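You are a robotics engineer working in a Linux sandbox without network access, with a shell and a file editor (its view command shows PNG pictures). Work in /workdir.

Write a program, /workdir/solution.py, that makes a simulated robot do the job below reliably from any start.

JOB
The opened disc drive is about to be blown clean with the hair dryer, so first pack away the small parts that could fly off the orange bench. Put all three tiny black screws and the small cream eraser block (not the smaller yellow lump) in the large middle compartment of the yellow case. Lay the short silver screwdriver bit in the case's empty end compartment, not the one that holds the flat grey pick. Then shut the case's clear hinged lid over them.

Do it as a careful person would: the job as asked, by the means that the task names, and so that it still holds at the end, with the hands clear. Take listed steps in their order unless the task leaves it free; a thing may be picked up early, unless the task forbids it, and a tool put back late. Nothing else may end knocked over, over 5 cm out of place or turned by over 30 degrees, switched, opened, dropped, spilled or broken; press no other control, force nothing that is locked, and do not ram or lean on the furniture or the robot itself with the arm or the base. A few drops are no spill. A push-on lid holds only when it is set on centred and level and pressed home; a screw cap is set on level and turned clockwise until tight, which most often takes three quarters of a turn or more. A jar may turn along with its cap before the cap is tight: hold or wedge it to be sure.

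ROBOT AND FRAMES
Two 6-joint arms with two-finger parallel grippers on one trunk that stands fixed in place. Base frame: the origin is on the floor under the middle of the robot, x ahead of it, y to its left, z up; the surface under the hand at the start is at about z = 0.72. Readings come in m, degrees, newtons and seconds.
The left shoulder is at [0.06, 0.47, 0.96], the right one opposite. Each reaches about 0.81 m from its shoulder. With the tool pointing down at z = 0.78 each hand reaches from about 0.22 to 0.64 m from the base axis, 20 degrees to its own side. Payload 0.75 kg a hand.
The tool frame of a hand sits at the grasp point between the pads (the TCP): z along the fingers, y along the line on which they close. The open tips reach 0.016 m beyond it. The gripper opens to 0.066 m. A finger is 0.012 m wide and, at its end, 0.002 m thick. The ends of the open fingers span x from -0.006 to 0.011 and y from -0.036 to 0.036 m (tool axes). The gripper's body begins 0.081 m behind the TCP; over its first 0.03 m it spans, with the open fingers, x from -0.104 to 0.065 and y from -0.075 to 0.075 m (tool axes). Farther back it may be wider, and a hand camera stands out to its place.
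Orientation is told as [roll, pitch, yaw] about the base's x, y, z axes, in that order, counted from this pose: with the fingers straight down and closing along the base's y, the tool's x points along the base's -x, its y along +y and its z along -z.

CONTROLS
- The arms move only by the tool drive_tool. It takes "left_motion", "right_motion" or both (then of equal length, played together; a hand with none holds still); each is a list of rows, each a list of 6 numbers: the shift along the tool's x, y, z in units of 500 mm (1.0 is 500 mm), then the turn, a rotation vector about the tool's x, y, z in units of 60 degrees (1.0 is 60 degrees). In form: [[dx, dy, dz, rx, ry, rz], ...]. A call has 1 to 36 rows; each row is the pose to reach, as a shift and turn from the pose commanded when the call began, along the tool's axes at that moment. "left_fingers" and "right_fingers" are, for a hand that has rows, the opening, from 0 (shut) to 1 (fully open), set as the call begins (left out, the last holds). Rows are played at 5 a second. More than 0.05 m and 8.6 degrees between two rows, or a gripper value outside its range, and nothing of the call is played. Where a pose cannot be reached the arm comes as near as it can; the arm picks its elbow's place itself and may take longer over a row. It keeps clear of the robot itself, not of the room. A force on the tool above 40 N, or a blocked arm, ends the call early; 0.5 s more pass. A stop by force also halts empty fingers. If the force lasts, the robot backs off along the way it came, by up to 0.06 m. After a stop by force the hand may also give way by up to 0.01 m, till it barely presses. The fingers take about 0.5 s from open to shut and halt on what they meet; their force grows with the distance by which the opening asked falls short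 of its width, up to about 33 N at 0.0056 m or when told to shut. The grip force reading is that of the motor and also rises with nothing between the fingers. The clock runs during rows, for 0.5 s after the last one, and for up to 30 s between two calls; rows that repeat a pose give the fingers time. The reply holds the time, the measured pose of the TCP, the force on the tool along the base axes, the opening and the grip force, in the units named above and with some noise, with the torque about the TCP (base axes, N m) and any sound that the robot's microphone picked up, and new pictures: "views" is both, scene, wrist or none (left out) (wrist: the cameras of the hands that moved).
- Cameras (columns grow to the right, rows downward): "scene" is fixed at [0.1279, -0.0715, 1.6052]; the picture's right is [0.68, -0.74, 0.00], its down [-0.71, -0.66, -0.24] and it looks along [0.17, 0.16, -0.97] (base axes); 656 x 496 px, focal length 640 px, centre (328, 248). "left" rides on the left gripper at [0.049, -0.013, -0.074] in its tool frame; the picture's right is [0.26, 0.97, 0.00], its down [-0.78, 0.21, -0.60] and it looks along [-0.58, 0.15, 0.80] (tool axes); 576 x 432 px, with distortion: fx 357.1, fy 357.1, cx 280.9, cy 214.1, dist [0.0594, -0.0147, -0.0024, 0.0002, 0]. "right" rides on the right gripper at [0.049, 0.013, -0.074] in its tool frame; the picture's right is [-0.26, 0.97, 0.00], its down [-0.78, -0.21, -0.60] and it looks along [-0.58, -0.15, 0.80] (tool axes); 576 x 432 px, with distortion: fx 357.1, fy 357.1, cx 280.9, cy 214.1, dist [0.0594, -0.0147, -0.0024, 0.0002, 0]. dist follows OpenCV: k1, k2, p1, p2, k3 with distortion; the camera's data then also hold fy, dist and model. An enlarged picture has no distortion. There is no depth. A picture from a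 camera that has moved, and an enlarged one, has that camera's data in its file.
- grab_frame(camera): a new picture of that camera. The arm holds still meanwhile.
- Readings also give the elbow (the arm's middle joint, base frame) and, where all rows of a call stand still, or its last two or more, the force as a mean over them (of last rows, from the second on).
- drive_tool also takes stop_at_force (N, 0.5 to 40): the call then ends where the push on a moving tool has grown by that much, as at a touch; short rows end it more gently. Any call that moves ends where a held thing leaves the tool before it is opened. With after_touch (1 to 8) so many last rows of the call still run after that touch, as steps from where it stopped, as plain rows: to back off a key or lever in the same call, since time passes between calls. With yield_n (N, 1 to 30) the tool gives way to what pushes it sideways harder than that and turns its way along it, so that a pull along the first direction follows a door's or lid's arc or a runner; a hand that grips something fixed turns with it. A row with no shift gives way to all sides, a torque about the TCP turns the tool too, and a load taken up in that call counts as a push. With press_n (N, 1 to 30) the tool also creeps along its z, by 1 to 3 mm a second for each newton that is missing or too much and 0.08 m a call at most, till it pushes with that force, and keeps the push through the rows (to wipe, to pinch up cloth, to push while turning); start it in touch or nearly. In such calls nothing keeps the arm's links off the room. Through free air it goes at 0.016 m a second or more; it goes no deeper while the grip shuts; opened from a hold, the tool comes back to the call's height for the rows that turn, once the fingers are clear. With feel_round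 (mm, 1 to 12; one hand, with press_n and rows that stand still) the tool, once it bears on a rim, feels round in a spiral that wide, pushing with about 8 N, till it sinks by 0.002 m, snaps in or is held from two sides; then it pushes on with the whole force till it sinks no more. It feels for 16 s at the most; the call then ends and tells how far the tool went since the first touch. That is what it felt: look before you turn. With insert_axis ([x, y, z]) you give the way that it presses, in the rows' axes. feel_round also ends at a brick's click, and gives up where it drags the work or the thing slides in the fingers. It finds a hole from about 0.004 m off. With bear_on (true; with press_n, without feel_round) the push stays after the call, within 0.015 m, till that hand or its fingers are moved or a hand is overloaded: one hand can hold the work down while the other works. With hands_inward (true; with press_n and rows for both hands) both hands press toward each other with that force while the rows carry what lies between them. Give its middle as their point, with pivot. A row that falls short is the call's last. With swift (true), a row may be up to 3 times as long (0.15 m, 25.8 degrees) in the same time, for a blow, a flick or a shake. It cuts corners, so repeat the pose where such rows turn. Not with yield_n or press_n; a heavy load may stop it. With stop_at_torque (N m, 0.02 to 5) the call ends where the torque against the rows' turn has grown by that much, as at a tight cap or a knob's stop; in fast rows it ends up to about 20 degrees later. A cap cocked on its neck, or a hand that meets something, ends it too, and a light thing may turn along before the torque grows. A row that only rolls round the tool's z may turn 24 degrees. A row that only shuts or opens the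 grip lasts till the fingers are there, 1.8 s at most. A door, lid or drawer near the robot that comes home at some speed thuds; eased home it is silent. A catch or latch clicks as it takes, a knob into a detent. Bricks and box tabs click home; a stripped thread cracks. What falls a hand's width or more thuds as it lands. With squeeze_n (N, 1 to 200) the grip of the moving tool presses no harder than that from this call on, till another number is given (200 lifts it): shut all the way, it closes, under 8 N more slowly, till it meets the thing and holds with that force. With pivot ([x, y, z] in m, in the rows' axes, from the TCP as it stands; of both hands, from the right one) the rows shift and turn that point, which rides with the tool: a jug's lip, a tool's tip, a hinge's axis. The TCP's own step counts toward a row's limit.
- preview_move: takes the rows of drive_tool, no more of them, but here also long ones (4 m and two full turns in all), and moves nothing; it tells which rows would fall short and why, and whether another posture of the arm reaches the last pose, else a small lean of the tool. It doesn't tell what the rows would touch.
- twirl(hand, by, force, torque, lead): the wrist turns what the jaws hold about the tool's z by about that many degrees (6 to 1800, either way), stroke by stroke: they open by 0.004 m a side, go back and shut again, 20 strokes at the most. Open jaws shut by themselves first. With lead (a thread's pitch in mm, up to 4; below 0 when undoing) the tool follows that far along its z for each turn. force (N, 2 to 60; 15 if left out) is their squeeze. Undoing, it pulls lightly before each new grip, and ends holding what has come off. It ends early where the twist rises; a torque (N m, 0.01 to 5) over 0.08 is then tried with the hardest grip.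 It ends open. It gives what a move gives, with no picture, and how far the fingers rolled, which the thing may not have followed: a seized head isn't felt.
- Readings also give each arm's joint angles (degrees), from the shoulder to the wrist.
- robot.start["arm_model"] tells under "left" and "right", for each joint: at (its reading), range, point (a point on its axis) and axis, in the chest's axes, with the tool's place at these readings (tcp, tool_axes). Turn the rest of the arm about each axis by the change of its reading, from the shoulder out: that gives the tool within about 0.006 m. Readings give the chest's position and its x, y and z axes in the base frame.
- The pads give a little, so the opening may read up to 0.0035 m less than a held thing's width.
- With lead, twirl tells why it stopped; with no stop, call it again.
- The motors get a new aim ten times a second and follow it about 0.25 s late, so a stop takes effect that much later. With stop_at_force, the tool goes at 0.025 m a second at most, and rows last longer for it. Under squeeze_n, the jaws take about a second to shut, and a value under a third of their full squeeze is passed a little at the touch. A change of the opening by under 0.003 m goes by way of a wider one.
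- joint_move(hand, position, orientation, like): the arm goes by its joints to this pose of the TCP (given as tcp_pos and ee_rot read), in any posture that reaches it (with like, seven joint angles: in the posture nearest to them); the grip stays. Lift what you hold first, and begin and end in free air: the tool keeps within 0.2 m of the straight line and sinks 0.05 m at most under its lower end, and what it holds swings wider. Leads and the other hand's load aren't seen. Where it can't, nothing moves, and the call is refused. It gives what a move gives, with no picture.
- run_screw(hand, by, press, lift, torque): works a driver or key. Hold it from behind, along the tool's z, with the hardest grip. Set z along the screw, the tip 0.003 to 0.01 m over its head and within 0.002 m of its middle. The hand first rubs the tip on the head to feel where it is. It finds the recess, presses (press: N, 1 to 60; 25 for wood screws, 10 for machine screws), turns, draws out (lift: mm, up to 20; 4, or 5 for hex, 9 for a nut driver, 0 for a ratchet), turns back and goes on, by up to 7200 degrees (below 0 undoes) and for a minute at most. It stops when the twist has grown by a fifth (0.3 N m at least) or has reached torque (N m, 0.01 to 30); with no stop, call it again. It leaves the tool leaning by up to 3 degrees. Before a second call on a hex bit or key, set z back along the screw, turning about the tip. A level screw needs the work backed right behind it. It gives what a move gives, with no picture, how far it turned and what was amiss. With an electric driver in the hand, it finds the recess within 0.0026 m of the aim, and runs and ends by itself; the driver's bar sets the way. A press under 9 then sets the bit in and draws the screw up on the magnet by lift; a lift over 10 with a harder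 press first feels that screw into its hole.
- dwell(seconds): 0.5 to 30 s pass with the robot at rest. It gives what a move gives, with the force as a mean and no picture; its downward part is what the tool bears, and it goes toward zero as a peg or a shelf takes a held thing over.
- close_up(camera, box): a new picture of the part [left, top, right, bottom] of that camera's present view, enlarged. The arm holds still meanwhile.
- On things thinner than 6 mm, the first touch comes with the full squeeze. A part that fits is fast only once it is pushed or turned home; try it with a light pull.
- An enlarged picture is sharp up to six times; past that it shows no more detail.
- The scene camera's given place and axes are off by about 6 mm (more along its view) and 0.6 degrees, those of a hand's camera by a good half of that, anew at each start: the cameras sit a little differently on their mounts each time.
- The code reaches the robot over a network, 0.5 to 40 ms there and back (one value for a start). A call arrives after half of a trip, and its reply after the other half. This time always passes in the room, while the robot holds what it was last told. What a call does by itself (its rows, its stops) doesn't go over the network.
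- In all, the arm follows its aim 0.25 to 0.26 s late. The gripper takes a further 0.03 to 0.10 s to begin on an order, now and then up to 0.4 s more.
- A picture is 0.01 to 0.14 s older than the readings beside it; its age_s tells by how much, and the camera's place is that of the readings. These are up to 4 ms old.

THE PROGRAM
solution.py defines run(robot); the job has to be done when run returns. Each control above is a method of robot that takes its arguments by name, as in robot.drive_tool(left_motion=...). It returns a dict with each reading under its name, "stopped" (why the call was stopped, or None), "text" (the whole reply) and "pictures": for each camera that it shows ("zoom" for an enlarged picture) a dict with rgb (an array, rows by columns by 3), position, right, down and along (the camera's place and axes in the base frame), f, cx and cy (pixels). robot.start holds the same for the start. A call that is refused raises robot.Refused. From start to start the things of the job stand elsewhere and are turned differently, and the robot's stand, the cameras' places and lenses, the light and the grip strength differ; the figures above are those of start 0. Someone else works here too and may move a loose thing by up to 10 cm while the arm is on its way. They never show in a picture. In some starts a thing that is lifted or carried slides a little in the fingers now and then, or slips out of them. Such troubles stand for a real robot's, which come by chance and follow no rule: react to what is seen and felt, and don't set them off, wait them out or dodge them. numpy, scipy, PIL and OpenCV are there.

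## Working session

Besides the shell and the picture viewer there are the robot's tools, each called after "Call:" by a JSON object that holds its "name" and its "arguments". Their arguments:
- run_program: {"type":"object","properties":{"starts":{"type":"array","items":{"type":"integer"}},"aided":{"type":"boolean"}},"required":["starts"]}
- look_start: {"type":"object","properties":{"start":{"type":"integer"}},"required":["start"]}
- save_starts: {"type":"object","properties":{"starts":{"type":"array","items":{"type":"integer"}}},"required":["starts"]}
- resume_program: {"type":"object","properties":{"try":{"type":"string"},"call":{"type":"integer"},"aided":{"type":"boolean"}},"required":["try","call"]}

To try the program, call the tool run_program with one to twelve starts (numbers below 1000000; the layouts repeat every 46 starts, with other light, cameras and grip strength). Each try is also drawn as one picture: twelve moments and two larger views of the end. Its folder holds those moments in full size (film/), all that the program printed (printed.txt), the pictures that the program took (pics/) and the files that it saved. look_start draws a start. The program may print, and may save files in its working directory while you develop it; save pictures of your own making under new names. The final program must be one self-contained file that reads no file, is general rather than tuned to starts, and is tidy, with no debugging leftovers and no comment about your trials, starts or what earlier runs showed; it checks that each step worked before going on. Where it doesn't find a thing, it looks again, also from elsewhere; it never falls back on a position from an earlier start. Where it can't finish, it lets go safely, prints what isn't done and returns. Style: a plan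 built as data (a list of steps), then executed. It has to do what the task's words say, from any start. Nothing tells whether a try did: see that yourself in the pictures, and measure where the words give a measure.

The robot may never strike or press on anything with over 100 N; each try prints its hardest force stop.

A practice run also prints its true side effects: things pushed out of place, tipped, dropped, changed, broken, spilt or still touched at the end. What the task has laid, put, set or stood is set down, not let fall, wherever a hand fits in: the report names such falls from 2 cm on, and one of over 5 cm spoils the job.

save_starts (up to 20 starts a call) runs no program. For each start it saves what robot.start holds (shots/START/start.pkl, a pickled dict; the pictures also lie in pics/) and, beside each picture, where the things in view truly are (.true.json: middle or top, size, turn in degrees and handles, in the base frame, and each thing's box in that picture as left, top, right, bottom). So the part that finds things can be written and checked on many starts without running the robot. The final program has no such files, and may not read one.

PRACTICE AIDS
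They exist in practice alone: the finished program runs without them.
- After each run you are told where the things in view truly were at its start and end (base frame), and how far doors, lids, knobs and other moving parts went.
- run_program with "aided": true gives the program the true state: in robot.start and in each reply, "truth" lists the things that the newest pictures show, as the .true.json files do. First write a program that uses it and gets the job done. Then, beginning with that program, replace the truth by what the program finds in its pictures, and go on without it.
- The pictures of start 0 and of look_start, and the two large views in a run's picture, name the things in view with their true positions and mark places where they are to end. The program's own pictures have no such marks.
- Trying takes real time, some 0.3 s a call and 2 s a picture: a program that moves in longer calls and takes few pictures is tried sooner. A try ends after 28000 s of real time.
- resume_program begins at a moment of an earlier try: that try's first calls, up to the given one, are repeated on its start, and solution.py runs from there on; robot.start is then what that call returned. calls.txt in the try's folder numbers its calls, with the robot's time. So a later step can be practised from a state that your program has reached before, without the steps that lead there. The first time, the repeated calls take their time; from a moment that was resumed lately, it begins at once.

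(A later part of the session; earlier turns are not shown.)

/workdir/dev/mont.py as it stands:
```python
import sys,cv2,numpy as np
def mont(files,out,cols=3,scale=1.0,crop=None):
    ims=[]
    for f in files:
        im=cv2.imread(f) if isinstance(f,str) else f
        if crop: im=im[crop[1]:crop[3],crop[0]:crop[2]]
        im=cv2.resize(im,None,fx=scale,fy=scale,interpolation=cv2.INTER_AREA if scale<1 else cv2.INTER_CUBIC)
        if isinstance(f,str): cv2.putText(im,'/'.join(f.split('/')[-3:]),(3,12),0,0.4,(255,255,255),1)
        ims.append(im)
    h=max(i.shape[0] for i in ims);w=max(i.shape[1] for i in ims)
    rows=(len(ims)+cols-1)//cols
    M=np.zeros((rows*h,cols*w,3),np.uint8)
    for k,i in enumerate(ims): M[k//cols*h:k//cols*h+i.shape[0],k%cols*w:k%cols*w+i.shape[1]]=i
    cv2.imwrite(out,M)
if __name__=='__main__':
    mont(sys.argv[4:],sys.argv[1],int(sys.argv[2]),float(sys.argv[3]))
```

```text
truly, at the end (base frame, m): screw case middle well top [0.457, 0.003, 0.723], turned -45.0 degrees; eraser middle [0.467, -0.016, 0.726], turned 44.0 degrees; driver bit middle [0.427, -0.022, 0.726], turned -44.0 degrees; screw case near well top [0.428, -0.026, 0.723], turned -45.0 degrees; clear case lid middle [0.46, 0.007, 0.739], turned to -0.0 degrees (shut 0.0, open 180.0); test lead middle [0.27, 0.377, 0.73]; network plug middle [0.245, 0.395, 0.724], turned -92.0 degrees; white usb lead middle [0.192, 0.516, 0.734]; charger cable middle [0.157, 0.552, 0.726]; laser sled middle [0.565, 0.333, 0.76], slid to 0.0 (shut 0.0, open 0.016); disc tray middle [0.593, 0.339, 0.756], slid to 0.0 (shut 0.0, open 0.095); drive spindle middle [0.602, 0.324, 0.76], turned to -0.0 degrees (shut 0.0, open 360.0); hair dryer middle [0.496, 0.565, 0.754], turned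 -25.0 degrees; disc drive middle [0.603, 0.323, 0.758], turned -56.0 degrees; near memory clip middle [0.604, 0.198, 0.748], turned to 0.0 degrees (shut 0.0, open 4.0)
truly, parts that move: clear case lid turns from 0 (shut) to 180 (open) degrees: 110 at the start, -0 to 110.1 on the way, -0 at the end; laser sled slides from 0 (shut) to 16 (open) mm: 0 at the start, 0 to 0 on the way, 0 at the end; near memory clip turns from 0 (shut) to 4 (open) degrees: 0 at the start, 0 to 0 on the way, 0 at the end; drive spindle turns from 0 (shut) to 360 (open) degrees: -0 at the start, -0 to -0 on the way, -0 at the end; disc tray slides from 0 (shut) to 95 (open) mm: 0 at the start, 0 to 0 on the way, 0 at the end; black laptop lid turns from 0 (shut) to 125 (open) degrees: -0 at the start, -0 to -0 on the way, -0 at the end; far memory clip turns from 0 (shut) to 4 (open) degrees: 0 at the start, 0 to 0 on the way, 0 at the end
The screws, the eraser and the bit are packed and the lid is shut.

start 113: the program ran to its end; ended at 369 s after 257 calls; force stops 0; side effects: none; picture: runs/041_start113/film.png
truly, at the start (base frame, m): screw case middle well top [0.457, 0.003, 0.723], turned -45.0 degrees; laptop screw middle [0.428, -0.208, 0.723], turned 29.0 degrees; eraser middle [0.305, 0.161, 0.723], turned -1.0 degrees; driver bit middle [0.284, -0.056, 0.723], turned 105.0 degrees; screw case near well top [0.428, -0.027, 0.723], turned -45.0 degrees; clear case lid middle [0.499, -0.032, 0.774], turned to 110.0 degrees (shut 0.0, open 180.0); prying pick middle [0.48, 0.049, 0.724], turned -45.0 degrees; screw case middle [0.46, 0.007, 0.729], turned -45.0 degrees; near memory clip middle [0.604, 0.198, 0.748], turned to 0.0 degrees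 (shut 0.0, open 4.0); memory module middle [0.623, 0.227, 0.746], turned -40.0 degrees; opened laptop middle [0.612, 0.231, 0.74], turned -40.0 degrees; black laptop lid middle [0.611, 0.23, 0.723], turned to -0.0 degrees (shut 0.0, open 125.0); drive spindle middle [0.602, 0.324, 0.76], turned to -0.0 degrees (shut 0.0, open 360.0); disc drive middle [0.603, 0.323, 0.758], turned -56.0 degrees; red meter plug middle [0.307, 0.401, 0.758], turned -57.0 degrees; disc tray middle [0.592, 0.339, 0.756], slid to 0.0 (shut 0.0, open 0.095)
truly, at the end (base frame, m): screw case middle well top [0.455, 0.0, 0.723], turned -45.0 degrees; eraser middle [0.461, -0.014, 0.726], turned 46.0 degrees; driver bit middle [0.424, -0.028, 0.726], turned 136.0 degrees; screw case near well top [0.426, -0.029, 0.723], turned -45.0 degrees; clear case lid middle [0.458, 0.004, 0.739], turned to -0.0 degrees (shut 0.0, open 180.0); red meter plug middle [0.307, 0.401, 0.758], turned -57.0 degrees; black meter plug middle [0.263, 0.47, 0.758], turned -57.0 degrees; range dial middle [0.307, 0.452, 0.756], turned to -0.0 degrees (shut 0.0, open 330.0); zero knob middle [0.351, 0.433, 0.755], turned to -0.0 degrees (shut -90.0, open 90.0); test lead middle [0.313, 0.475, 0.748]; test lead middle [0.27, 0.377, 0.73]; network plug middle [0.245, 0.395, 0.724], turned -92.0 degrees; multimeter middle [0.339, 0.471, 0.737], turned -57.0 degrees; white usb lead middle [0.192, 0.516, 0.734]; white network cable middle [0.187, 0.516, 0.736]; phone plug middle [0.282, 0.529, 0.723], turned -40.0 degrees
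truly, parts that move: clear case lid turns from 0 (shut) to 180 (open) degrees: 110 at the start, -0 to 110.1 on the way, -0 at the end; near memory clip turns from 0 (shut) to 4 (open) degrees: 0 at the start, 0 to 0 on the way, 0 at the end; black laptop lid turns from 0 (shut) to 125 (open) degrees: -0 at the start, -0 to -0 on the way, -0 at the end; drive spindle turns from 0 (shut) to 360 (open) degrees: -0 at the start, -0 to -0 on the way, -0 at the end; disc tray slides from 0 (shut) to 95 (open) mm: 0 at the start, 0 to 0 on the way, 0 at the end; range dial turns from 0 (shut) to 330 (open) degrees: -0 at the start, -0 to -0 on the way, -0 at the end; zero knob turns from -90 (shut) to 90 (open) degrees: -0 at the start, -0 to -0 on the way, -0 at the end; far memory clip turns from 0 (shut) to 4 (open) degrees: 0 at the start, 0 to 0 on the way, 0 at the end
Could not put the first screw in the middle compartment at this attempt: the right arm stopped: stopped in row 11 (right hand): the held thing left the tool; the commanded pose is now the measured one.
The screws, the eraser and the bit are packed and the lid is shut.

start 114: the program ran to its end; ended at 348 s after 206 calls; force stops 0; side effects: none; picture: runs/041_start114/film.png
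truly, at the start (base frame, m): laptop screw middle [0.399, 0.057, 0.723], turned -87.0 degrees; screw case middle well top [0.457, 0.002, 0.723], turned -45.0 degrees; eraser middle [0.373, -0.054, 0.723], turned -158.0 degrees; driver bit middle [0.246, 0.033, 0.723], turned 105.0 degrees; screw case near well top [0.428, -0.027, 0.723], turned -45.0 degrees; clear case lid middle [0.499, -0.033, 0.774], turned to 110.0 degrees (shut 0.0, open 180.0); prying pick middle [0.48, 0.048, 0.724], turned -45.0 degrees; screw case middle [0.46, 0.007, 0.729], turned -45.0 degrees; near memory clip middle [0.604, 0.198, 0.748], turned to 0.0 degrees (shut 0.0, open 4.0); memory module middle [0.623, 0.227, 0.746], turned -40.0 degrees; opened laptop middle [0.612, 0.231, 0.74], turned -40.0 degrees; black laptop lid middle [0.611, 0.23, 0.723], turned to -0.0 degrees (shut 0.0, open 125.0); red meter plug middle [0.307, 0.401, 0.758], turned -57.0 degrees; test lead middle [0.27, 0.377, 0.73]; disc drive middle [0.603, 0.323, 0.758], turned -56.0 degrees; disc tray middle [0.593, 0.339, 0.756], slid to 0.0 (shut 0.0, open 0.095)
truly, at the end (base frame, m): laptop screw middle [0.48, -0.001, 0.726], turned -105.0 degrees; screw case middle well top [0.454, 0.003, 0.723], turned -45.0 degrees; eraser middle [0.459, -0.016, 0.726], turned -134.0 degrees; driver bit middle [0.42, -0.027, 0.726], turned -45.0 degrees; screw case near well top [0.425, -0.027, 0.723], turned -45.0 degrees; clear case lid middle [0.457, 0.007, 0.739], turned to -0.0 degrees (shut 0.0, open 180.0); red meter plug middle [0.307, 0.401, 0.758], turned -57.0 degrees; test lead middle [0.313, 0.475, 0.748]; test lead middle [0.27, 0.377, 0.73]; network plug middle [0.245, 0.395, 0.724], turned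 -92.0 degrees; multimeter middle [0.34, 0.471, 0.737], turned -57.0 degrees; disc tray middle [0.593, 0.339, 0.756], slid to 0.0 (shut 0.0, open 0.095); disc drive middle [0.603, 0.323, 0.758], turned -56.0 degrees; near memory clip middle [0.604, 0.198, 0.748], turned to 0.0 degrees (shut 0.0, open 4.0); memory module middle [0.623, 0.227, 0.746], turned -40.0 degrees; black laptop lid middle [0.611, 0.23, 0.723], turned to -0.0 degrees (shut 0.0, open 125.0)
truly, parts that move: clear case lid turns from 0 (shut) to 180 (open) degrees: 110 at the start, -0 to 110.2 on the way, -0 at the end; near memory clip turns from 0 (shut) to 4 (open) degrees: 0 at the start, 0 to 0 on the way, 0 at the end; black laptop lid turns from 0 (shut) to 125 (open) degrees: -0 at the start, -0 to -0 on the way, -0 at the end; disc tray slides from 0 (shut) to 95 (open) mm: 0 at the start, 0 to 0 on the way, 0 at the end; far memory clip turns from 0 (shut) to 4 (open) degrees: 0 at the start, 0 to 0 on the way, 0 at the end
The screws, the eraser and the bit are packed and the lid is shut.

start 116: the program ran to its end; ended at 367 s after 206 calls; force stops 0; side effects: none; picture: runs/041_start116/film.png
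truly, at the start (base frame, m): laptop screw middle [0.363, 0.118, 0.723], turned 15.0 degrees; screw case middle well top [0.425, -0.122, 0.723], turned -90.0 degrees; laptop screw middle [0.481, 0.079, 0.723], turned -139.0 degrees; eraser middle [0.484, -0.029, 0.723], turned 146.0 degrees; driver bit middle [0.412, 0.088, 0.723], turned -157.0 degrees; screw case near well top [0.383, -0.122, 0.723], turned -90.0 degrees; clear case lid middle [0.43, -0.176, 0.774], turned to 110.0 degrees (shut 0.0, open 180.0); screw case middle [0.43, -0.12, 0.729], turned -90.0 degrees; hair dryer cord middle [0.543, -0.303, 0.726]; prying pick middle [0.474, -0.105, 0.724], turned -90.0 degrees; mains tester middle [0.672, -0.261, 0.727], turned 5.0 degrees; flat screwdriver middle [0.715, -0.271, 0.729], turned 11.0 degrees; test lead middle [0.557, 0.275, 0.73]; red meter plug middle [0.601, 0.266, 0.758], turned -102.0 degrees; rosin lump middle [0.642, -0.493, 0.744], turned -90.0 degrees; network plug middle [0.553, 0.306, 0.724], turned -137.0 degrees
truly, at the end (base frame, m): laptop screw middle [0.448, -0.1, 0.725], turned 82.0 degrees; screw case middle well top [0.425, -0.12, 0.723], turned -90.0 degrees; laptop screw middle [0.436, -0.11, 0.726], turned -55.0 degrees; eraser middle [0.416, -0.138, 0.726], turned 0.0 degrees; driver bit middle [0.385, -0.121, 0.726], turned -89.0 degrees; screw case near well top [0.384, -0.12, 0.723], turned -90.0 degrees; clear case lid middle [0.43, -0.119, 0.739], turned to -0.0 degrees (shut 0.0, open 180.0); hair dryer cord middle [0.543, -0.303, 0.726]; network plug middle [0.553, 0.306, 0.724], turned -137.0 degrees; phone plug middle [0.57, 0.467, 0.726], turned 98.0 degrees; test lead middle [0.557, 0.275, 0.73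]; white network cable middle [0.598, 0.432, 0.736]; screw case middle [0.43, -0.118, 0.729], turned -90.0 degrees; white usb lead middle [0.601, 0.429, 0.734]; black meter plug middle [0.618, 0.346, 0.758], turned -102.0 degrees; red meter plug middle [0.601, 0.266, 0.758], turned -102.0 degrees
truly, parts that move: clear case lid turns from 0 (shut) to 180 (open) degrees: 110 at the start, -0 to 110.1 on the way, -0 at the end; black laptop lid turns from 0 (shut) to 125 (open) degrees: -0 at the start, -0 to -0 on the way, -0 at the end; far memory clip turns from 0 (shut) to 4 (open) degrees: 0 at the start, 0 to 0 on the way, 0 at the end; laser sled slides from 0 (shut) to 16 (open) mm: 0 at the start, 0 to 0 on the way, 0 at the end; zero knob turns from -90 (shut) to 90 (open) degrees: -0 at the start, -0 to -0 on the way, -0 at the end; range dial turns from 0 (shut) to 330 (open) degrees: -0 at the start, -0 to -0 on the way, -0 at the end; drive spindle turns from 0 (shut) to 360 (open) degrees: -0 at the start, -0 to -0 on the way, -0 at the end
The screws, the eraser and the bit are packed and the lid is shut.

start 119: the program ran to its end; ended at 332 s after 226 calls; force stops 0; side effects: none; picture: runs/041_start119/film.png
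truly, at the start (base frame, m): laptop screw middle [0.378, 0.147, 0.723], turned -104.0 degrees; screw case middle well top [0.422, 0.038, 0.723], turned -45.0 degrees; laptop screw middle [0.363, -0.117, 0.723], turned 133.0 degrees; eraser middle [0.352, 0.177, 0.723], turned 162.0 degrees; driver bit middle [0.339, -0.054, 0.723], turned 96.0 degrees; screw case near well top [0.392, 0.008, 0.723], turned -45.0 degrees; clear case lid middle [0.464, 0.003, 0.774], turned to 110.0 degrees (shut 0.0, open 180.0); prying pick middle [0.445, 0.084, 0.724], turned -45.0 degrees; screw case middle [0.424, 0.042, 0.729], turned -45.0 degrees; near memory clip middle [0.569, 0.233, 0.748], turned to 0.0 degrees (shut 0.0, open 4.0); memory module middle [0.588, 0.262, 0.746], turned -40.0 degrees; opened laptop middle [0.576, 0.266, 0.74], turned -40.0 degrees; black laptop lid middle [0.576, 0.266, 0.723], turned to -0.0 degrees (shut 0.0, open 125.0); drive spindle middle [0.567, 0.36, 0.76], turned to -0.0 degrees (shut 0.0, open 360.0); disc drive middle [0.568, 0.358, 0.758], turned -56.0 degrees; disc tray middle [0.557, 0.374, 0.756], slid to 0.0 (shut 0.0, open 0.095)
truly, at the end (base frame, m): laptop screw middle [0.441, 0.039, 0.726], turned -103.0 degrees; screw case middle well top [0.419, 0.038, 0.723], turned -45.0 degrees; eraser middle [0.428, 0.02, 0.726], turned -137.0 degrees; driver bit middle [0.392, 0.009, 0.726], turned 135.0 degrees; screw case near well top [0.39, 0.009, 0.723], turned -45.0 degrees; clear case lid middle [0.422, 0.042, 0.739], turned to -0.0 degrees (shut 0.0, open 180.0); red meter plug middle [0.272, 0.436, 0.758], turned -57.0 degrees; zero knob middle [0.316, 0.468, 0.755], turned to -0.0 degrees (shut -90.0, open 90.0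); range dial middle [0.272, 0.488, 0.756], turned to -0.0 degrees (shut 0.0, open 330.0); black meter plug middle [0.227, 0.505, 0.758], turned -57.0 degrees; test lead middle [0.235, 0.412, 0.73]; test lead middle [0.278, 0.51, 0.748]; network plug middle [0.21, 0.43, 0.724], turned -92.0 degrees; multimeter middle [0.304, 0.506, 0.737], turned -57.0 degrees; phone plug middle [0.247, 0.564, 0.723], turned -40.0 degrees; test probe middle [0.278, 0.592, 0.733], turned 39.0 degrees
truly, parts that move: clear case lid turns from 0 (shut) to 180 (open) degrees: 110 at the start, -0 to 110.2 on the way, -0 at the end; near memory clip turns from 0 (shut) to 4 (open) degrees: 0 at the start, 0 to 0 on the way, 0 at the end; black laptop lid turns from 0 (shut) to 125 (open) degrees: -0 at the start, -0 to -0 on the way, -0 at the end; drive spindle turns from 0 (shut) to 360 (open) degrees: -0 at the start, -0 to -0 on the way, -0 at the end; disc tray slides from 0 (shut) to 95 (open) mm: 0 at the start, 0 to 0 on the way, 0 at the end; zero knob turns from -90 (shut) to 90 (open) degrees: -0 at the start, -0 to -0 on the way, -0 at the end; range dial turns from 0 (shut) to 330 (open) degrees: -0 at the start, -0 to -0 on the way, -0 at the end; far memory clip turns from 0 (shut) to 4 (open) degrees: 0 at the start, 0 to 0 on the way, 0 at the end
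The screws, the eraser and the bit are packed and the lid is shut.

start 120: the program ran to its end; ended at 340 s after 221 calls; force stops 0; side effects: none; picture: runs/041_start120/film.png
truly, at the start (base frame, m): screw case middle well top [0.375, -0.072, 0.723], turned -90.0 degrees; eraser middle [0.444, 0.156, 0.723], turned -87.0 degrees; driver bit middle [0.232, 0.074, 0.723], turned 78.0 degrees; screw case near well top [0.333, -0.072, 0.723], turned -90.0 degrees; clear case lid middle [0.38, -0.126, 0.774], turned to 110.0 degrees (shut 0.0, open 180.0); screw case middle [0.38, -0.07, 0.729], turned -90.0 degrees; prying pick middle [0.424, -0.055, 0.724], turned -90.0 degrees; hair dryer cord middle [0.493, -0.253, 0.726]; test lead middle [0.507, 0.325, 0.73]; mains tester middle [0.622, -0.211, 0.727], turned 5.0 degrees; zero knob middle [0.604, 0.308, 0.755], turned to -0.0 degrees (shut -90.0, open 90.0); network plug middle [0.503, 0.356, 0.724], turned -137.0 degrees; flat screwdriver middle [0.665, -0.221, 0.729], turned 11.0 degrees; near memory clip middle [0.617, -0.038, 0.748], turned to 0.0 degrees (shut 0.0, open 4.0); laser sled middle [0.685, 0.085, 0.76], slid to 0.0 (shut 0.0, open 0.016); range dial middle [0.587, 0.352, 0.756], turned to -0.0 degrees (shut 0.0, open 330.0)
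truly, at the end (base frame, m): screw case middle well top [0.372, -0.072, 0.723], turned -90.0 degrees; eraser middle [0.367, -0.091, 0.726], turned 1.0 degrees; driver bit middle [0.336, -0.072, 0.726], turned 93.0 degrees; screw case near well top [0.33, -0.072, 0.723], turned -90.0 degrees; clear case lid middle [0.377, -0.071, 0.739], turned to -0.0 degrees (shut 0.0, open 180.0); network plug middle [0.503, 0.356, 0.724], turned -137.0 degrees; test lead middle [0.507, 0.325, 0.73]; red meter plug middle [0.551, 0.316, 0.758], turned -102.0 degrees; hair dryer cord middle [0.493, -0.253, 0.726]; black meter plug middle [0.568, 0.396, 0.758], turned -102.0 degrees; white network cable middle [0.548, 0.482, 0.736]; white usb lead middle [0.551, 0.479, 0.734]; range dial middle [0.587, 0.352, 0.756], turned to -0.0 degrees (shut 0.0, open 330.0); rosin lump middle [0.592, -0.443, 0.744], turned -90.0 degrees; charger cable middle [0.551, 0.529, 0.726]; test lead middle [0.607, 0.364, 0.748]
truly, parts that move: clear case lid turns from 0 (shut) to 180 (open) degrees: 110 at the start, -0 to 110.1 on the way, -0 at the end; zero knob turns from -90 (shut) to 90 (open) degrees: -0 at the start, -0 to -0 on the way, -0 at the end; near memory clip turns from 0 (shut) to 4 (open) degrees: 0 at the start, 0 to 0 on the way, 0 at the end; laser sled slides from 0 (shut) to 16 (open) mm: 0 at the start, 0 to 0 on the way, 0 at the end; range dial turns from 0 (shut) to 330 (open) degrees: -0 at the start, -0 to -0 on the way, -0 at the end; black laptop lid turns from 0 (shut) to 125 (open) degrees: -0 at the start, -0 to -0 on the way, -0 at the end; far memory clip turns from 0 (shut) to 4 (open) degrees: 0 at the start, 0 to 0 on the way, 0 at the end; drive spindle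 turns from 0 (shut) to 360 (open) degrees: -0 at the start, -0 to -0 on the way, -0 at the end
The screws, the eraser and the bit are packed and the lid is shut.

start 121: the program ran to its end; ended at 650 s after 406 calls; force stops 0; side effects: screw on the floor; picture: runs/041_start121/film.png
truly, at the start (base frame, m): screw case middle well top [0.493, -0.033, 0.723], turned -45.0 degrees; laptop screw middle [0.622, -0.26, 0.723], turned -102.0 degrees; eraser middle [0.394, 0.141, 0.723], turned -13.0 degrees; driver bit middle [0.36, 0.019, 0.723], turned -56.0 degrees; screw case near well top [0.463, -0.062, 0.723], turned -45.0 degrees; clear case lid middle [0.535, -0.068, 0.774], turned to 110.0 degrees (shut 0.0, open 180.0); screw case middle [0.495, -0.028, 0.729], turned -45.0 degrees; prying pick middle [0.515, 0.013, 0.724], turned -45.0 degrees; red meter plug middle [0.343, 0.366, 0.758], turned -57.0 degrees; hair dryer cord middle [0.704, -0.077, 0.726]; test lead middle [0.305, 0.341, 0.73]; network plug middle [0.28, 0.36, 0.724], turned -92.0 degrees; zero knob middle [0.386, 0.398, 0.755], turned to -0.0 degrees (shut -90.0, open 90.0); near memory clip middle [0.64, 0.162, 0.748], turned to 0.0 degrees (shut 0.0, open 4.0); range dial middle [0.343, 0.417, 0.756], turned to -0.0 degrees (shut 0.0, open 330.0); laser sled middle [0.6, 0.298, 0.76], slid to 0.0 (shut 0.0, open 0.016)
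truly, at the end (base frame, m): screw case middle well top [0.489, -0.029, 0.723], turned -46.0 degrees; eraser middle [0.394, 0.141, 0.723], turned -13.0 degrees; driver bit middle [0.36, 0.019, 0.723], turned -56.0 degrees; screw case near well top [0.459, -0.058, 0.723], turned -46.0 degrees; clear case lid middle [0.53, -0.065, 0.774], turned to 110.4 degrees (shut 0.0, open 180.0); red meter plug middle [0.343, 0.366, 0.758], turned -57.0 degrees; range dial middle [0.343, 0.417, 0.756], turned to -0.0 degrees (shut 0.0, open 330.0); test lead middle [0.349, 0.439, 0.748]; zero knob middle [0.386, 0.398, 0.755], turned to -0.0 degrees (shut -90.0, open 90.0); network plug middle [0.28, 0.36, 0.724], turned -92.0 degrees; test lead middle [0.305, 0.341, 0.73]; white network cable middle [0.223, 0.481, 0.736]; white usb lead middle [0.227, 0.481, 0.734]; multimeter middle [0.375, 0.436, 0.737], turned -57.0 degrees; phone plug middle [0.179, 0.486, 0.726], turned 143.0 degrees; test probe middle [0.349, 0.522, 0.733], turned 39.0 degrees
truly, parts that move: clear case lid turns from 0 (shut) to 180 (open) degrees: 110 at the start, 110 to 110.4 on the way, 110.4 at the end; zero knob turns from -90 (shut) to 90 (open) degrees: -0 at the start, -0 to -0 on the way, -0 at the end; near memory clip turns from 0 (shut) to 4 (open) degrees: 0 at the start, 0 to 0 on the way, 0 at the end; range dial turns from 0 (shut) to 330 (open) degrees: -0 at the start, -0 to -0 on the way, -0 at the end; laser sled slides from 0 (shut) to 16 (open) mm: 0 at the start, 0 to 0 on the way, 0 at the end; black laptop lid turns from 0 (shut) to 125 (open) degrees: -0 at the start, -0 to -0 on the way, -0 at the end; far memory clip turns from 0 (shut) to 4 (open) degrees: 0 at the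 start, 0 to 0 on the way, 0 at the end; drive spindle turns from 0 (shut) to 360 (open) degrees: -0 at the start, -0 to -0 on the way, -0 at the end
Could not put the second screw in the middle compartment at this attempt: the screw is not properly in the fingers.
Could not put the third screw in the middle compartment at this attempt: no arm can take the screw where it lies.
Could not put the third screw in the middle compartment at this attempt: no arm can take the screw where it lies.
Could not put the third screw in the middle compartment at this attempt: no arm can take the screw where it lies.
Could not put the third screw in the middle compartment at this attempt: no arm can take the screw where it lies.
Could not put the third screw in the middle compartment at this attempt: the screw is not where it was seen.
Could not put the third screw in the middle compartment at this attempt: no arm can take the screw where it lies.
Could not put the third screw in the middle compartment at this attempt: no arm can take the screw where it lies.
Could not put the third screw in the middle compartment at this attempt: the screw is not where it was seen.
Could not put the third screw in the middle compartment at this attempt: the screw is not where it was seen.
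Could not put the third screw in the middle compartment at this attempt: the screw is not where it was seen.
Not done: put the third screw in the middle compartment; put the eraser in the middle compartment; lay the bit in the empty end compartment; check that the screws are still in the case; check that the eraser is still in the case; check that the bit is still in the case; shut the lid; take the hands clear.

start 122: the program ran to its end; ended at 343 s after 236 calls; force stops 0; side effects: none; picture: runs/041_start122/film.png
truly, at the start (base frame, m): laptop screw middle [0.407, 0.122, 0.723], turned -176.0 degrees; screw case middle well top [0.475, -0.072, 0.723], turned -90.0 degrees; eraser middle [0.425, 0.05, 0.723], turned -171.0 degrees; driver bit middle [0.373, -0.062, 0.723], turned 24.0 degrees; screw case near well top [0.433, -0.072, 0.723], turned -90.0 degrees; clear case lid middle [0.48, -0.126, 0.774], turned to 110.0 degrees (shut 0.0, open 180.0); screw case middle [0.48, -0.07, 0.729], turned -90.0 degrees; prying pick middle [0.524, -0.055, 0.724], turned -90.0 degrees; hair dryer cord middle [0.593, -0.253, 0.726]; test lead middle [0.607, 0.325, 0.73]; red meter plug middle [0.651, 0.316, 0.758], turned -102.0 degrees; network plug middle [0.603, 0.356, 0.724], turned -137.0 degrees; mains tester middle [0.723, -0.211, 0.727], turned 5.0 degrees; flat screwdriver middle [0.765, -0.221, 0.729], turned 12.0 degrees; near memory clip middle [0.717, -0.038, 0.748], turned to 0.0 degrees (shut 0.0, open 4.0); zero knob middle [0.704, 0.308, 0.755], turned to -0.0 degrees (shut -90.0, open 90.0)
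truly, at the end (base frame, m): laptop screw middle [0.484, -0.066, 0.725], turned -45.0 degrees; screw case middle well top [0.474, -0.071, 0.723], turned -90.0 degrees; eraser middle [0.465, -0.086, 0.728], turned -180.0 degrees; driver bit middle [0.434, -0.074, 0.726], turned 89.0 degrees; screw case near well top [0.433, -0.071, 0.723], turned -90.0 degrees; clear case lid middle [0.479, -0.07, 0.739], turned to -0.0 degrees (shut 0.0, open 180.0); floor fan vanes middle [0.284, -0.664, 0.99], turned to 0.0 degrees (shut 0.0, open 180.0); network plug middle [0.603, 0.356, 0.724], turned -137.0 degrees; test lead middle [0.607, 0.325, 0.73]; hair dryer cord middle [0.593, -0.253, 0.726]; red meter plug middle [0.651, 0.316, 0.758], turned -102.0 degrees
truly, parts that move: clear case lid turns from 0 (shut) to 180 (open) degrees: 110 at the start, -0 to 110.2 on the way, -0 at the end; near memory clip turns from 0 (shut) to 4 (open) degrees: 0 at the start, 0 to 0 on the way, 0 at the end; zero knob turns from -90 (shut) to 90 (open) degrees: -0 at the start, -0 to -0 on the way, -0 at the end; floor fan vanes turns from 0 (shut) to 180 (open) degrees: 0 at the start, 0 to 0 on the way, 0 at the end; black laptop lid turns from 0 (shut) to 125 (open) degrees: -0 at the start, -0 to -0 on the way, -0 at the end; far memory clip turns from 0 (shut) to 4 (open) degrees: 0 at the start, 0 to 0 on the way, 0 at the end; laser sled slides from 0 (shut) to 16 (open) mm: 0 at the start, 0 to 0 on the way, 0 at the end; range dial turns from 0 (shut) to 330 (open) degrees: -0 at the start, -0 to -0 on the way, -0 at the end
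The screws, the eraser and the bit are packed and the lid is shut.

start 123: the program ran to its end; ended at 329 s after 200 calls; force stops 0; side effects: none; picture: runs/041_start123/film.png
truly, at the start (base frame, m): screw case middle well top [0.457, 0.002, 0.723], turned -45.0 degrees; eraser middle [0.426, 0.104, 0.723], turned 138.0 degrees; driver bit middle [0.346, 0.13, 0.723], turned -154.0 degrees; screw case near well top [0.428, -0.027, 0.723], turned -45.0 degrees; clear case lid middle [0.499, -0.033, 0.774], turned to 110.0 degrees (shut 0.0, open 180.0); laser sled middle [0.565, 0.333, 0.76], slid to 0.0 (shut 0.0, open 0.016); near memory clip middle [0.604, 0.198, 0.748], turned to 0.0 degrees (shut 0.0, open 4.0); drive spindle middle [0.602, 0.324, 0.76], turned to -0.0 degrees (shut 0.0, open 360.0); disc tray middle [0.593, 0.339, 0.756], slid to 0.0 (shut 0.0, open 0.095); disc drive middle [0.603, 0.323, 0.758], turned -56.0 degrees; memory module middle [0.623, 0.227, 0.746], turned -40.0 degrees; opened laptop middle [0.612, 0.231, 0.74], turned -40.0 degrees; prying pick middle [0.48, 0.048, 0.724], turned -45.0 degrees; black laptop lid middle [0.611, 0.23, 0.723], turned to -0.0 degrees (shut 0.0, open 125.0); far memory clip middle [0.649, 0.251, 0.748], turned to 0.0 degrees (shut 0.0, open 4.0); screw case middle [0.46, 0.007, 0.729], turned -45.0 degrees
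truly, at the end (base frame, m): screw case middle well top [0.454, 0.002, 0.723], turned -45.0 degrees; eraser middle [0.462, -0.016, 0.726], turned -135.0 degrees; driver bit middle [0.423, -0.029, 0.726], turned 133.0 degrees; screw case near well top [0.424, -0.028, 0.723], turned -45.0 degrees; clear case lid middle [0.457, 0.006, 0.739], turned to -0.0 degrees (shut 0.0, open 180.0); laser sled middle [0.565, 0.333, 0.76], slid to 0.0 (shut 0.0, open 0.016); disc tray middle [0.593, 0.339, 0.756], slid to 0.0 (shut 0.0, open 0.095); drive spindle middle [0.602, 0.324, 0.76], turned to -0.0 degrees (shut 0.0, open 360.0); hair dryer middle [0.496, 0.565, 0.754], turned -25.0 degrees; disc drive middle [0.603, 0.323, 0.758], turned -56.0 degrees
truly, parts that move: clear case lid turns from 0 (shut) to 180 (open) degrees: 110 at the start, -0 to 110.3 on the way, -0 at the end; laser sled slides from 0 (shut) to 16 (open) mm: 0 at the start, 0 to 0 on the way, 0 at the end; near memory clip turns from 0 (shut) to 4 (open) degrees: 0 at the start, 0 to 0 on the way, 0 at the end; drive spindle turns from 0 (shut) to 360 (open) degrees: -0 at the start, -0 to -0 on the way, -0 at the end; disc tray slides from 0 (shut) to 95 (open) mm: 0 at the start, 0 to 0 on the way, 0 at the end; black laptop lid turns from 0 (shut) to 125 (open) degrees: -0 at the start, -0 to -0 on the way, -0 at the end; far memory clip turns from 0 (shut) to 4 (open) degrees: 0 at the start, 0 to 0 on the way, 0 at the end
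The screws, the eraser and the bit are packed and the lid is shut.
```

```bash
cd /workdir; head -60 runs/041_start121/dev.txt | cut -c1-200; cat dev/calls.py; cat dev/show.py
```

```text
14 survey [503.49 -27.26] 44.4 lid 110 s(627,-258|0.21) s(351,-61|0.27) s(261,88|0.24) b(369,21|0.02) e(404,142|0.04) s?(-54,26|1.26)
26 cal left [-0.66  0.04  0.16  1.28  0.76 -3.44] [-0.18 -1.74 -4.84] [0.05 0.37 0.24] [14.14  4.02  0.02] 6 [(61, 0.19), (62, 0.26), (62, 0.44), (62, 0.16), (62, 0.24), (58, 0.24)]
41 cal right [ 0.14  0.11 -0.17 -1.43  3.15  2.86] [ 0.43  0.35 -0.16] [-0.1  -0.24 -0.15] [15.16  3.6   0.19] 6 [(62, 0.45), (62, 0.28), (62, 0.36), (62, 0.49), (62, 0.52), (59, 0.34)]
44 grip screw [ 627.13 -258.13] right [240. -10.   0.] t 0.6
47   seen screw [ 1.87 -1.2 ] 0.0 up 0.96
51   touch [1.36 0.6  0.18]
56   holds 0.0011 z 33
60   case off [ 1.27  0.35 -0.18] -0.3
61   holds 0.0011 z 26
62   glide [12.96 19.29  8.69] err [-0.11 -0.7   0.53]
64   glide [12.96 19.29 32.  ] err [0.76 0.06 0.25]
78 survey [502.88 -26.53] 44.5 lid 110 s(351,-61|0.27) s(262,89|0.25) b(369,21|0.02) e(404,142|0.04) s+(16,15|1.24) s?(-54,27|1.26)
78 grip screw [262.  89.] left [255.   5.   0.] t 1.4
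81   seen screw [-2.8   0.52] 0.0 up 0.95
85   touch [0.27 0.06 1.68]
89    !! None ['heard: thud, thud']
90 TROUBLE the screw is not properly in the fingers
104 survey [502.88 -26.52] 44.4 lid 110 s(351,-61|0.27) b(369,21|0.02) e(404,142|0.04) s+(16,15|1.25) s?(-54,26|1.26)
104 grip screw [351. -61.] right [345.   0.   0.] t 1.1
107   seen screw [-2.17  0.33] 0.0 up 0.95
111   touch [-0.4  -0.17  0.28]
117   holds 0.0011 z 31
120   case off [0.99 0.9  0.66] 0.1
121   holds 0.0011 z 25
122   glide [ 2.2  19.92  9.04] err [-1.8   0.4  -2.17]
124   glide [ 2.2  19.92 32.  ] err [-0.12 -0.11 -1.03]
138 survey [499.86 -23.7 ] 43.5 lid 110 b(369,21|0.02) e(404,142|0.05) s+(15,13|1.24) s+(0,15|1.21) s?(-54,26|1.25)
138 TROUBLE no arm can take the screw where it lies
150 survey [499.86 -23.69] 43.5 lid 110 s(674,33|0.73) b(369,21|0.02) e(404,142|0.04) s+(15,13|1.25) s+(0,15|1.21) s?(-54,26|1.26)
150 TROUBLE no arm can take the screw where it lies
162 survey [499.83 -23.7 ] 43.5 lid 110 b(369,21|0.02) e(404,142|0.04) s+(16,14|1.25) s+(0,15|1.20) s?(-54,26|1.25)
162 TROUBLE no arm can take the screw where it lies
174 survey [499.85 -23.7 ] 43.5 lid 110 b(369,21|0.02) e(404,142|0.04) s+(15,13|1.25) s+(0,15|1.20) s?(-54,26|1.25)
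174 TROUBLE no arm can take the screw where it lies
186 survey [499.85 -23.69] 43.5 lid 110 b(369,21|0.02) e(404,142|0.05) s+(16,14|1.24) s+(0,15|1.21) s?(-54,26|1.25)
188   handlook right [499.85 -23.69] b(369,21|0.02) e(404,142|0.05) s+(16,14|1.24) s+(0,15|1.21) s?(-54,26|1.25)
190   handlook right [499.85 -23.69] b(369,21|0.02) e(404,142|0.05) s+(16,14|1.24) s+(0,15|1.21) s?(-54,26|1.25)
193   handlook left [499.85 -23.69] b(369,21|0.02) e(404,142|0.05) s+(16,14|1.24) s+(0,15|1.21) s?(-54,26|1.25)
196   handlook right [450.   0.] b(369,21|0.02) e(404,142|0.05) s+(16,14|1.24) s+(0,15|1.21) s?(-54,26|1.25)
198   handlook right [600.   0.] b(369,21|0.02) e(404,142|0.05) s+(16,14|1.24) s+(0,15|1.21) s?(-54,26|1.25)
200   handlook right [ 450. -150.] b(369,21|0.02) e(404,142|0.05) s+(16,14|1.24) s+(0,15|1.21) s?(-54,26|1.25)
202   handlook right [ 600. -150.] b(369,21|0.02) e(404,142|0.05) s+(16,14|1.24) s+(0,15|1.21) s?(-54,26|1.25)
205   handlook left [450. 150.] b(369,21|0.02) e(404,142|0.05) s+(16,14|1.24) s+(0,15|1.21) s?(-54,26|1.25)
208   handlook right [300.   0.] b(369,21|0.02) e(404,142|0.05) s+(16,14|1.24) s+(0,15|1.21) s?(-54,26|1.25)
210   handlook right [ 300. -150.] b(369,21|0.02) e(404,142|0.05) s+(16,14|1.24) s+(0,15|1.21) s?(-54,26|1.25)
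212   handlook right [300. 150.] b(369,21|0.02) e(404,142|0.05) s+(16,14|1.24) s+(0,15|1.21) s?(-54,26|1.25)
214   handlook right [ 450. -300.] b(369,21|0.02) e(404,142|0.05) s+(16,14|1.24) s+(0,15|1.21) s?(-54,26|1.25)
216   handlook right [ 600. -300.] b(369,21|0.02) e(404,142|0.05) s+(16,14|1.24) s+(0,15|1.21) s?(-54,26|1.25)
219   handlook left [450. 300.] b(369,21|0.02) e(404,142|0.05) s+(16,14|1.24) s+(0,15|1.21) s?(-54,26|1.25)
222   handlook right [ 300. -300.] b(369,21|0.02) e(404,142|0.05) s+(16,14|1.24) s+(0,15|1.21) s?(-54,26|1.25)
225   handlook left [300. 300.] b(369,21|0.02) e(404,142|0.05) s+(16,14|1.24) s+(0,15|1.21) s?(-54,26|1.25) s(351,358|0.58)
225 grip screw [351.35 358.89] left [255.   5.   0.] t 0.6
228 TROUBLE the screw is not where it was seen
242 survey [499.84 -23.68] 43.6 lid 110 s(676,32|0.72) b(369,21|0.02) e(404,142|0.04) s+(15,13|1.25) s+(0,15|1.21) s?(-54,26|1.25)
242 TROUBLE no arm can take the screw where it lies
254 survey [499.86 -23.69] 43.5 lid 110 s(677,31|0.74) b(369,21|0.02) e(404,142|0.04) s+(15,13|1.24) s+(0,15|1.21) s?(-54,26|1.25)
254 TROUBLE no arm can take the screw where it lies
266 survey [499.87 -23.68] 43.5 lid 110 b(369,21|0.02) e(404,142|0.04) s+(15,13|1.23) s+(0,15|1.20) s?(-54,26|1.26)
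268   handlook right [499.87 -23.68] b(369,21|0.02) e(404,142|0.04) s+(15,13|1.23) s+(0,15|1.20) s?(-54,26|1.26)
270   handlook right [499.87 -23.68] b(369,21|0.02) e(404,142|0.04) s+(15,13|1.23) s+(0,15|1.20) s?(-54,26|1.26)
"""calls.py run from to : brief list of calls"""
import sys;sys.path.insert(0,'/workdir/dev')
from replay import *
np.set_printoptions(precision=1,suppress=True,linewidth=200)
L=load(sys.argv[1])
for i in range(int(sys.argv[2]),min(len(L),int(sys.argv[3])+1)):
    n,kw,r,x=L[i]
    s=x.get('side')
    if n=='drive_tool':
        s='left' if 'left_motion' in kw else 'right'
        print(i,s[0],len(kw[s+'_motion']),{k:round(v,3) for k,v in kw.items() if 'motion' not in k},x.get('by'),'tip',(x['tip']-[0,0,.72])*1000 if 'tip' in x else None,'err',x.get('err'),'tcp',np.array(r[s+'_tcp_pos'])*1000,'F',np.array(r[s+'_force']),'gap',round(r[s+'_finger_gap']*1000,1),r[s+'_finger_force'],r['stopped'] or '',r.get('heard') or '')
    else: print(i,n,x.get('by'))
"""show.py run cols scale  idx|by ... : montage of the program's pictures with projected fingertips and case rim"""
import sys;sys.path.insert(0,'/workdir/dev')
from replay import *
from mont import mont
m=module()
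def draw(run,i,L,marks=True):
    v=view(m,run,i,L);x=L[i][3];im=np.ascontiguousarray(v.rgb[...,::-1].astype(np.uint8))
    def dots(P,c):
        for u in v.project(P):
            if np.abs(u).max()<5000: cv2.circle(im,tuple(int(round(a)) for a in u),2,c,-1)
    if marks and 'tool' in x:
        dots(m.carry(x['tool'],[[.008,s*x['gap']/2,.0163] for s in (1,-1)]),(0,255,0))
        if x.get('case') is not None: dots(m.carry(x['case'],m.RIM_MIDDLES),(255,0,0))
    if marks and 'centre' in x: dots([x['centre']+np.array([np.cos(x['yaw']),np.sin(x['yaw']),0])*d for d in ((0,) if x['kind']=='screw' else (-.02,0,.02))],(255,255,0))
    cv2.putText(im,f"{os.path.basename(rundir(run))[4:]} {i} {x.get('by')}",(4,22),0,0.75,(255,255,255),2);return im
if __name__=='__main__':
    ims=[]
    for run in sorted(glob.glob('/workdir/runs/'+sys.argv[1])):
        L=load(run)
        for a in sys.argv[4:]:
            ims+=[draw(run,i,L,not os.environ.get('RAW')) for i in ([int(a)] if a.isdigit() else [i for i,e in enumerate(L) if e[3].get('by')==a and 'camera' in e[3]])]
    mont(ims,'/workdir/view/a.png',int(sys.argv[2]),float(sys.argv[3]));print(len(ims))
```

```bash
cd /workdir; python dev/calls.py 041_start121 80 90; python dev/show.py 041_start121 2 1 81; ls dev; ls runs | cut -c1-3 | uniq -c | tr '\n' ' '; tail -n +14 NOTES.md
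```

```text
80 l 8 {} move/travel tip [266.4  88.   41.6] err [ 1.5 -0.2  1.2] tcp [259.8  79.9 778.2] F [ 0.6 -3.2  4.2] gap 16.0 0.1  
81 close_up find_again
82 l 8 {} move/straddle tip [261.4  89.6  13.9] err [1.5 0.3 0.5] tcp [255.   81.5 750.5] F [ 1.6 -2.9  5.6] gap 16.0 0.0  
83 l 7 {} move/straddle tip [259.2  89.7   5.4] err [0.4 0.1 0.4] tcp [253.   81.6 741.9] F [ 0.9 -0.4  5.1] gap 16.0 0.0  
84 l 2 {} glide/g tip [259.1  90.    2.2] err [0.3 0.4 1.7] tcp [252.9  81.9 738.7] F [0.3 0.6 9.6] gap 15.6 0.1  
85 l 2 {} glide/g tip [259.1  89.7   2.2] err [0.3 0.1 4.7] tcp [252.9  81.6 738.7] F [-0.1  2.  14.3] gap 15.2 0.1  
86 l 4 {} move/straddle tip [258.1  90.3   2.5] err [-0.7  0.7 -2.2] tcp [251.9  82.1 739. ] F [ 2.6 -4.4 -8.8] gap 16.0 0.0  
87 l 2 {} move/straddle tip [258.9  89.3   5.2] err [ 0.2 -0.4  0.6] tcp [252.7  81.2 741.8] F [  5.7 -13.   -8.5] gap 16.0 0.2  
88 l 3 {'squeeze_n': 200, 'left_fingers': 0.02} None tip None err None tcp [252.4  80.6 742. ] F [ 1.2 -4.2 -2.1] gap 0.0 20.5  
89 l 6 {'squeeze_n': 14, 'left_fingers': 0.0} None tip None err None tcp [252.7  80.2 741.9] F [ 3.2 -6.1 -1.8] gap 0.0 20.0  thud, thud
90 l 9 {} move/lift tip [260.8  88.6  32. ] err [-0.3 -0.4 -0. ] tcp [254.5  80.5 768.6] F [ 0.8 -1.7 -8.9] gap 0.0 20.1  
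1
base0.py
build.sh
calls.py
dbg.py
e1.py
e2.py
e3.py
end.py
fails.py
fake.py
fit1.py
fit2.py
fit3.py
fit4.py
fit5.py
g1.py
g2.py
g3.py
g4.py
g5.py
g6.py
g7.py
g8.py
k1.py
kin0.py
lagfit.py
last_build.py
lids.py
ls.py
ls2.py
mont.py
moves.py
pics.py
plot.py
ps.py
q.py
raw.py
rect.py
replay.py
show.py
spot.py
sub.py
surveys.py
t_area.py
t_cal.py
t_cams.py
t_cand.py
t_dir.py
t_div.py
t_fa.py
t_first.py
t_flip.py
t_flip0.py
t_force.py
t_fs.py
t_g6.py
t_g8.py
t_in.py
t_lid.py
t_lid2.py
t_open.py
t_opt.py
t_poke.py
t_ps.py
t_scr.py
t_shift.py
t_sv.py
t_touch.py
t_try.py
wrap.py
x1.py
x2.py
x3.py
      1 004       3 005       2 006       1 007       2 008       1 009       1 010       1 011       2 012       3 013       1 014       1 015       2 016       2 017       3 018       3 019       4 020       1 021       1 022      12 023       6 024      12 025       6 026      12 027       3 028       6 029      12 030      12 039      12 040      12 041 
```

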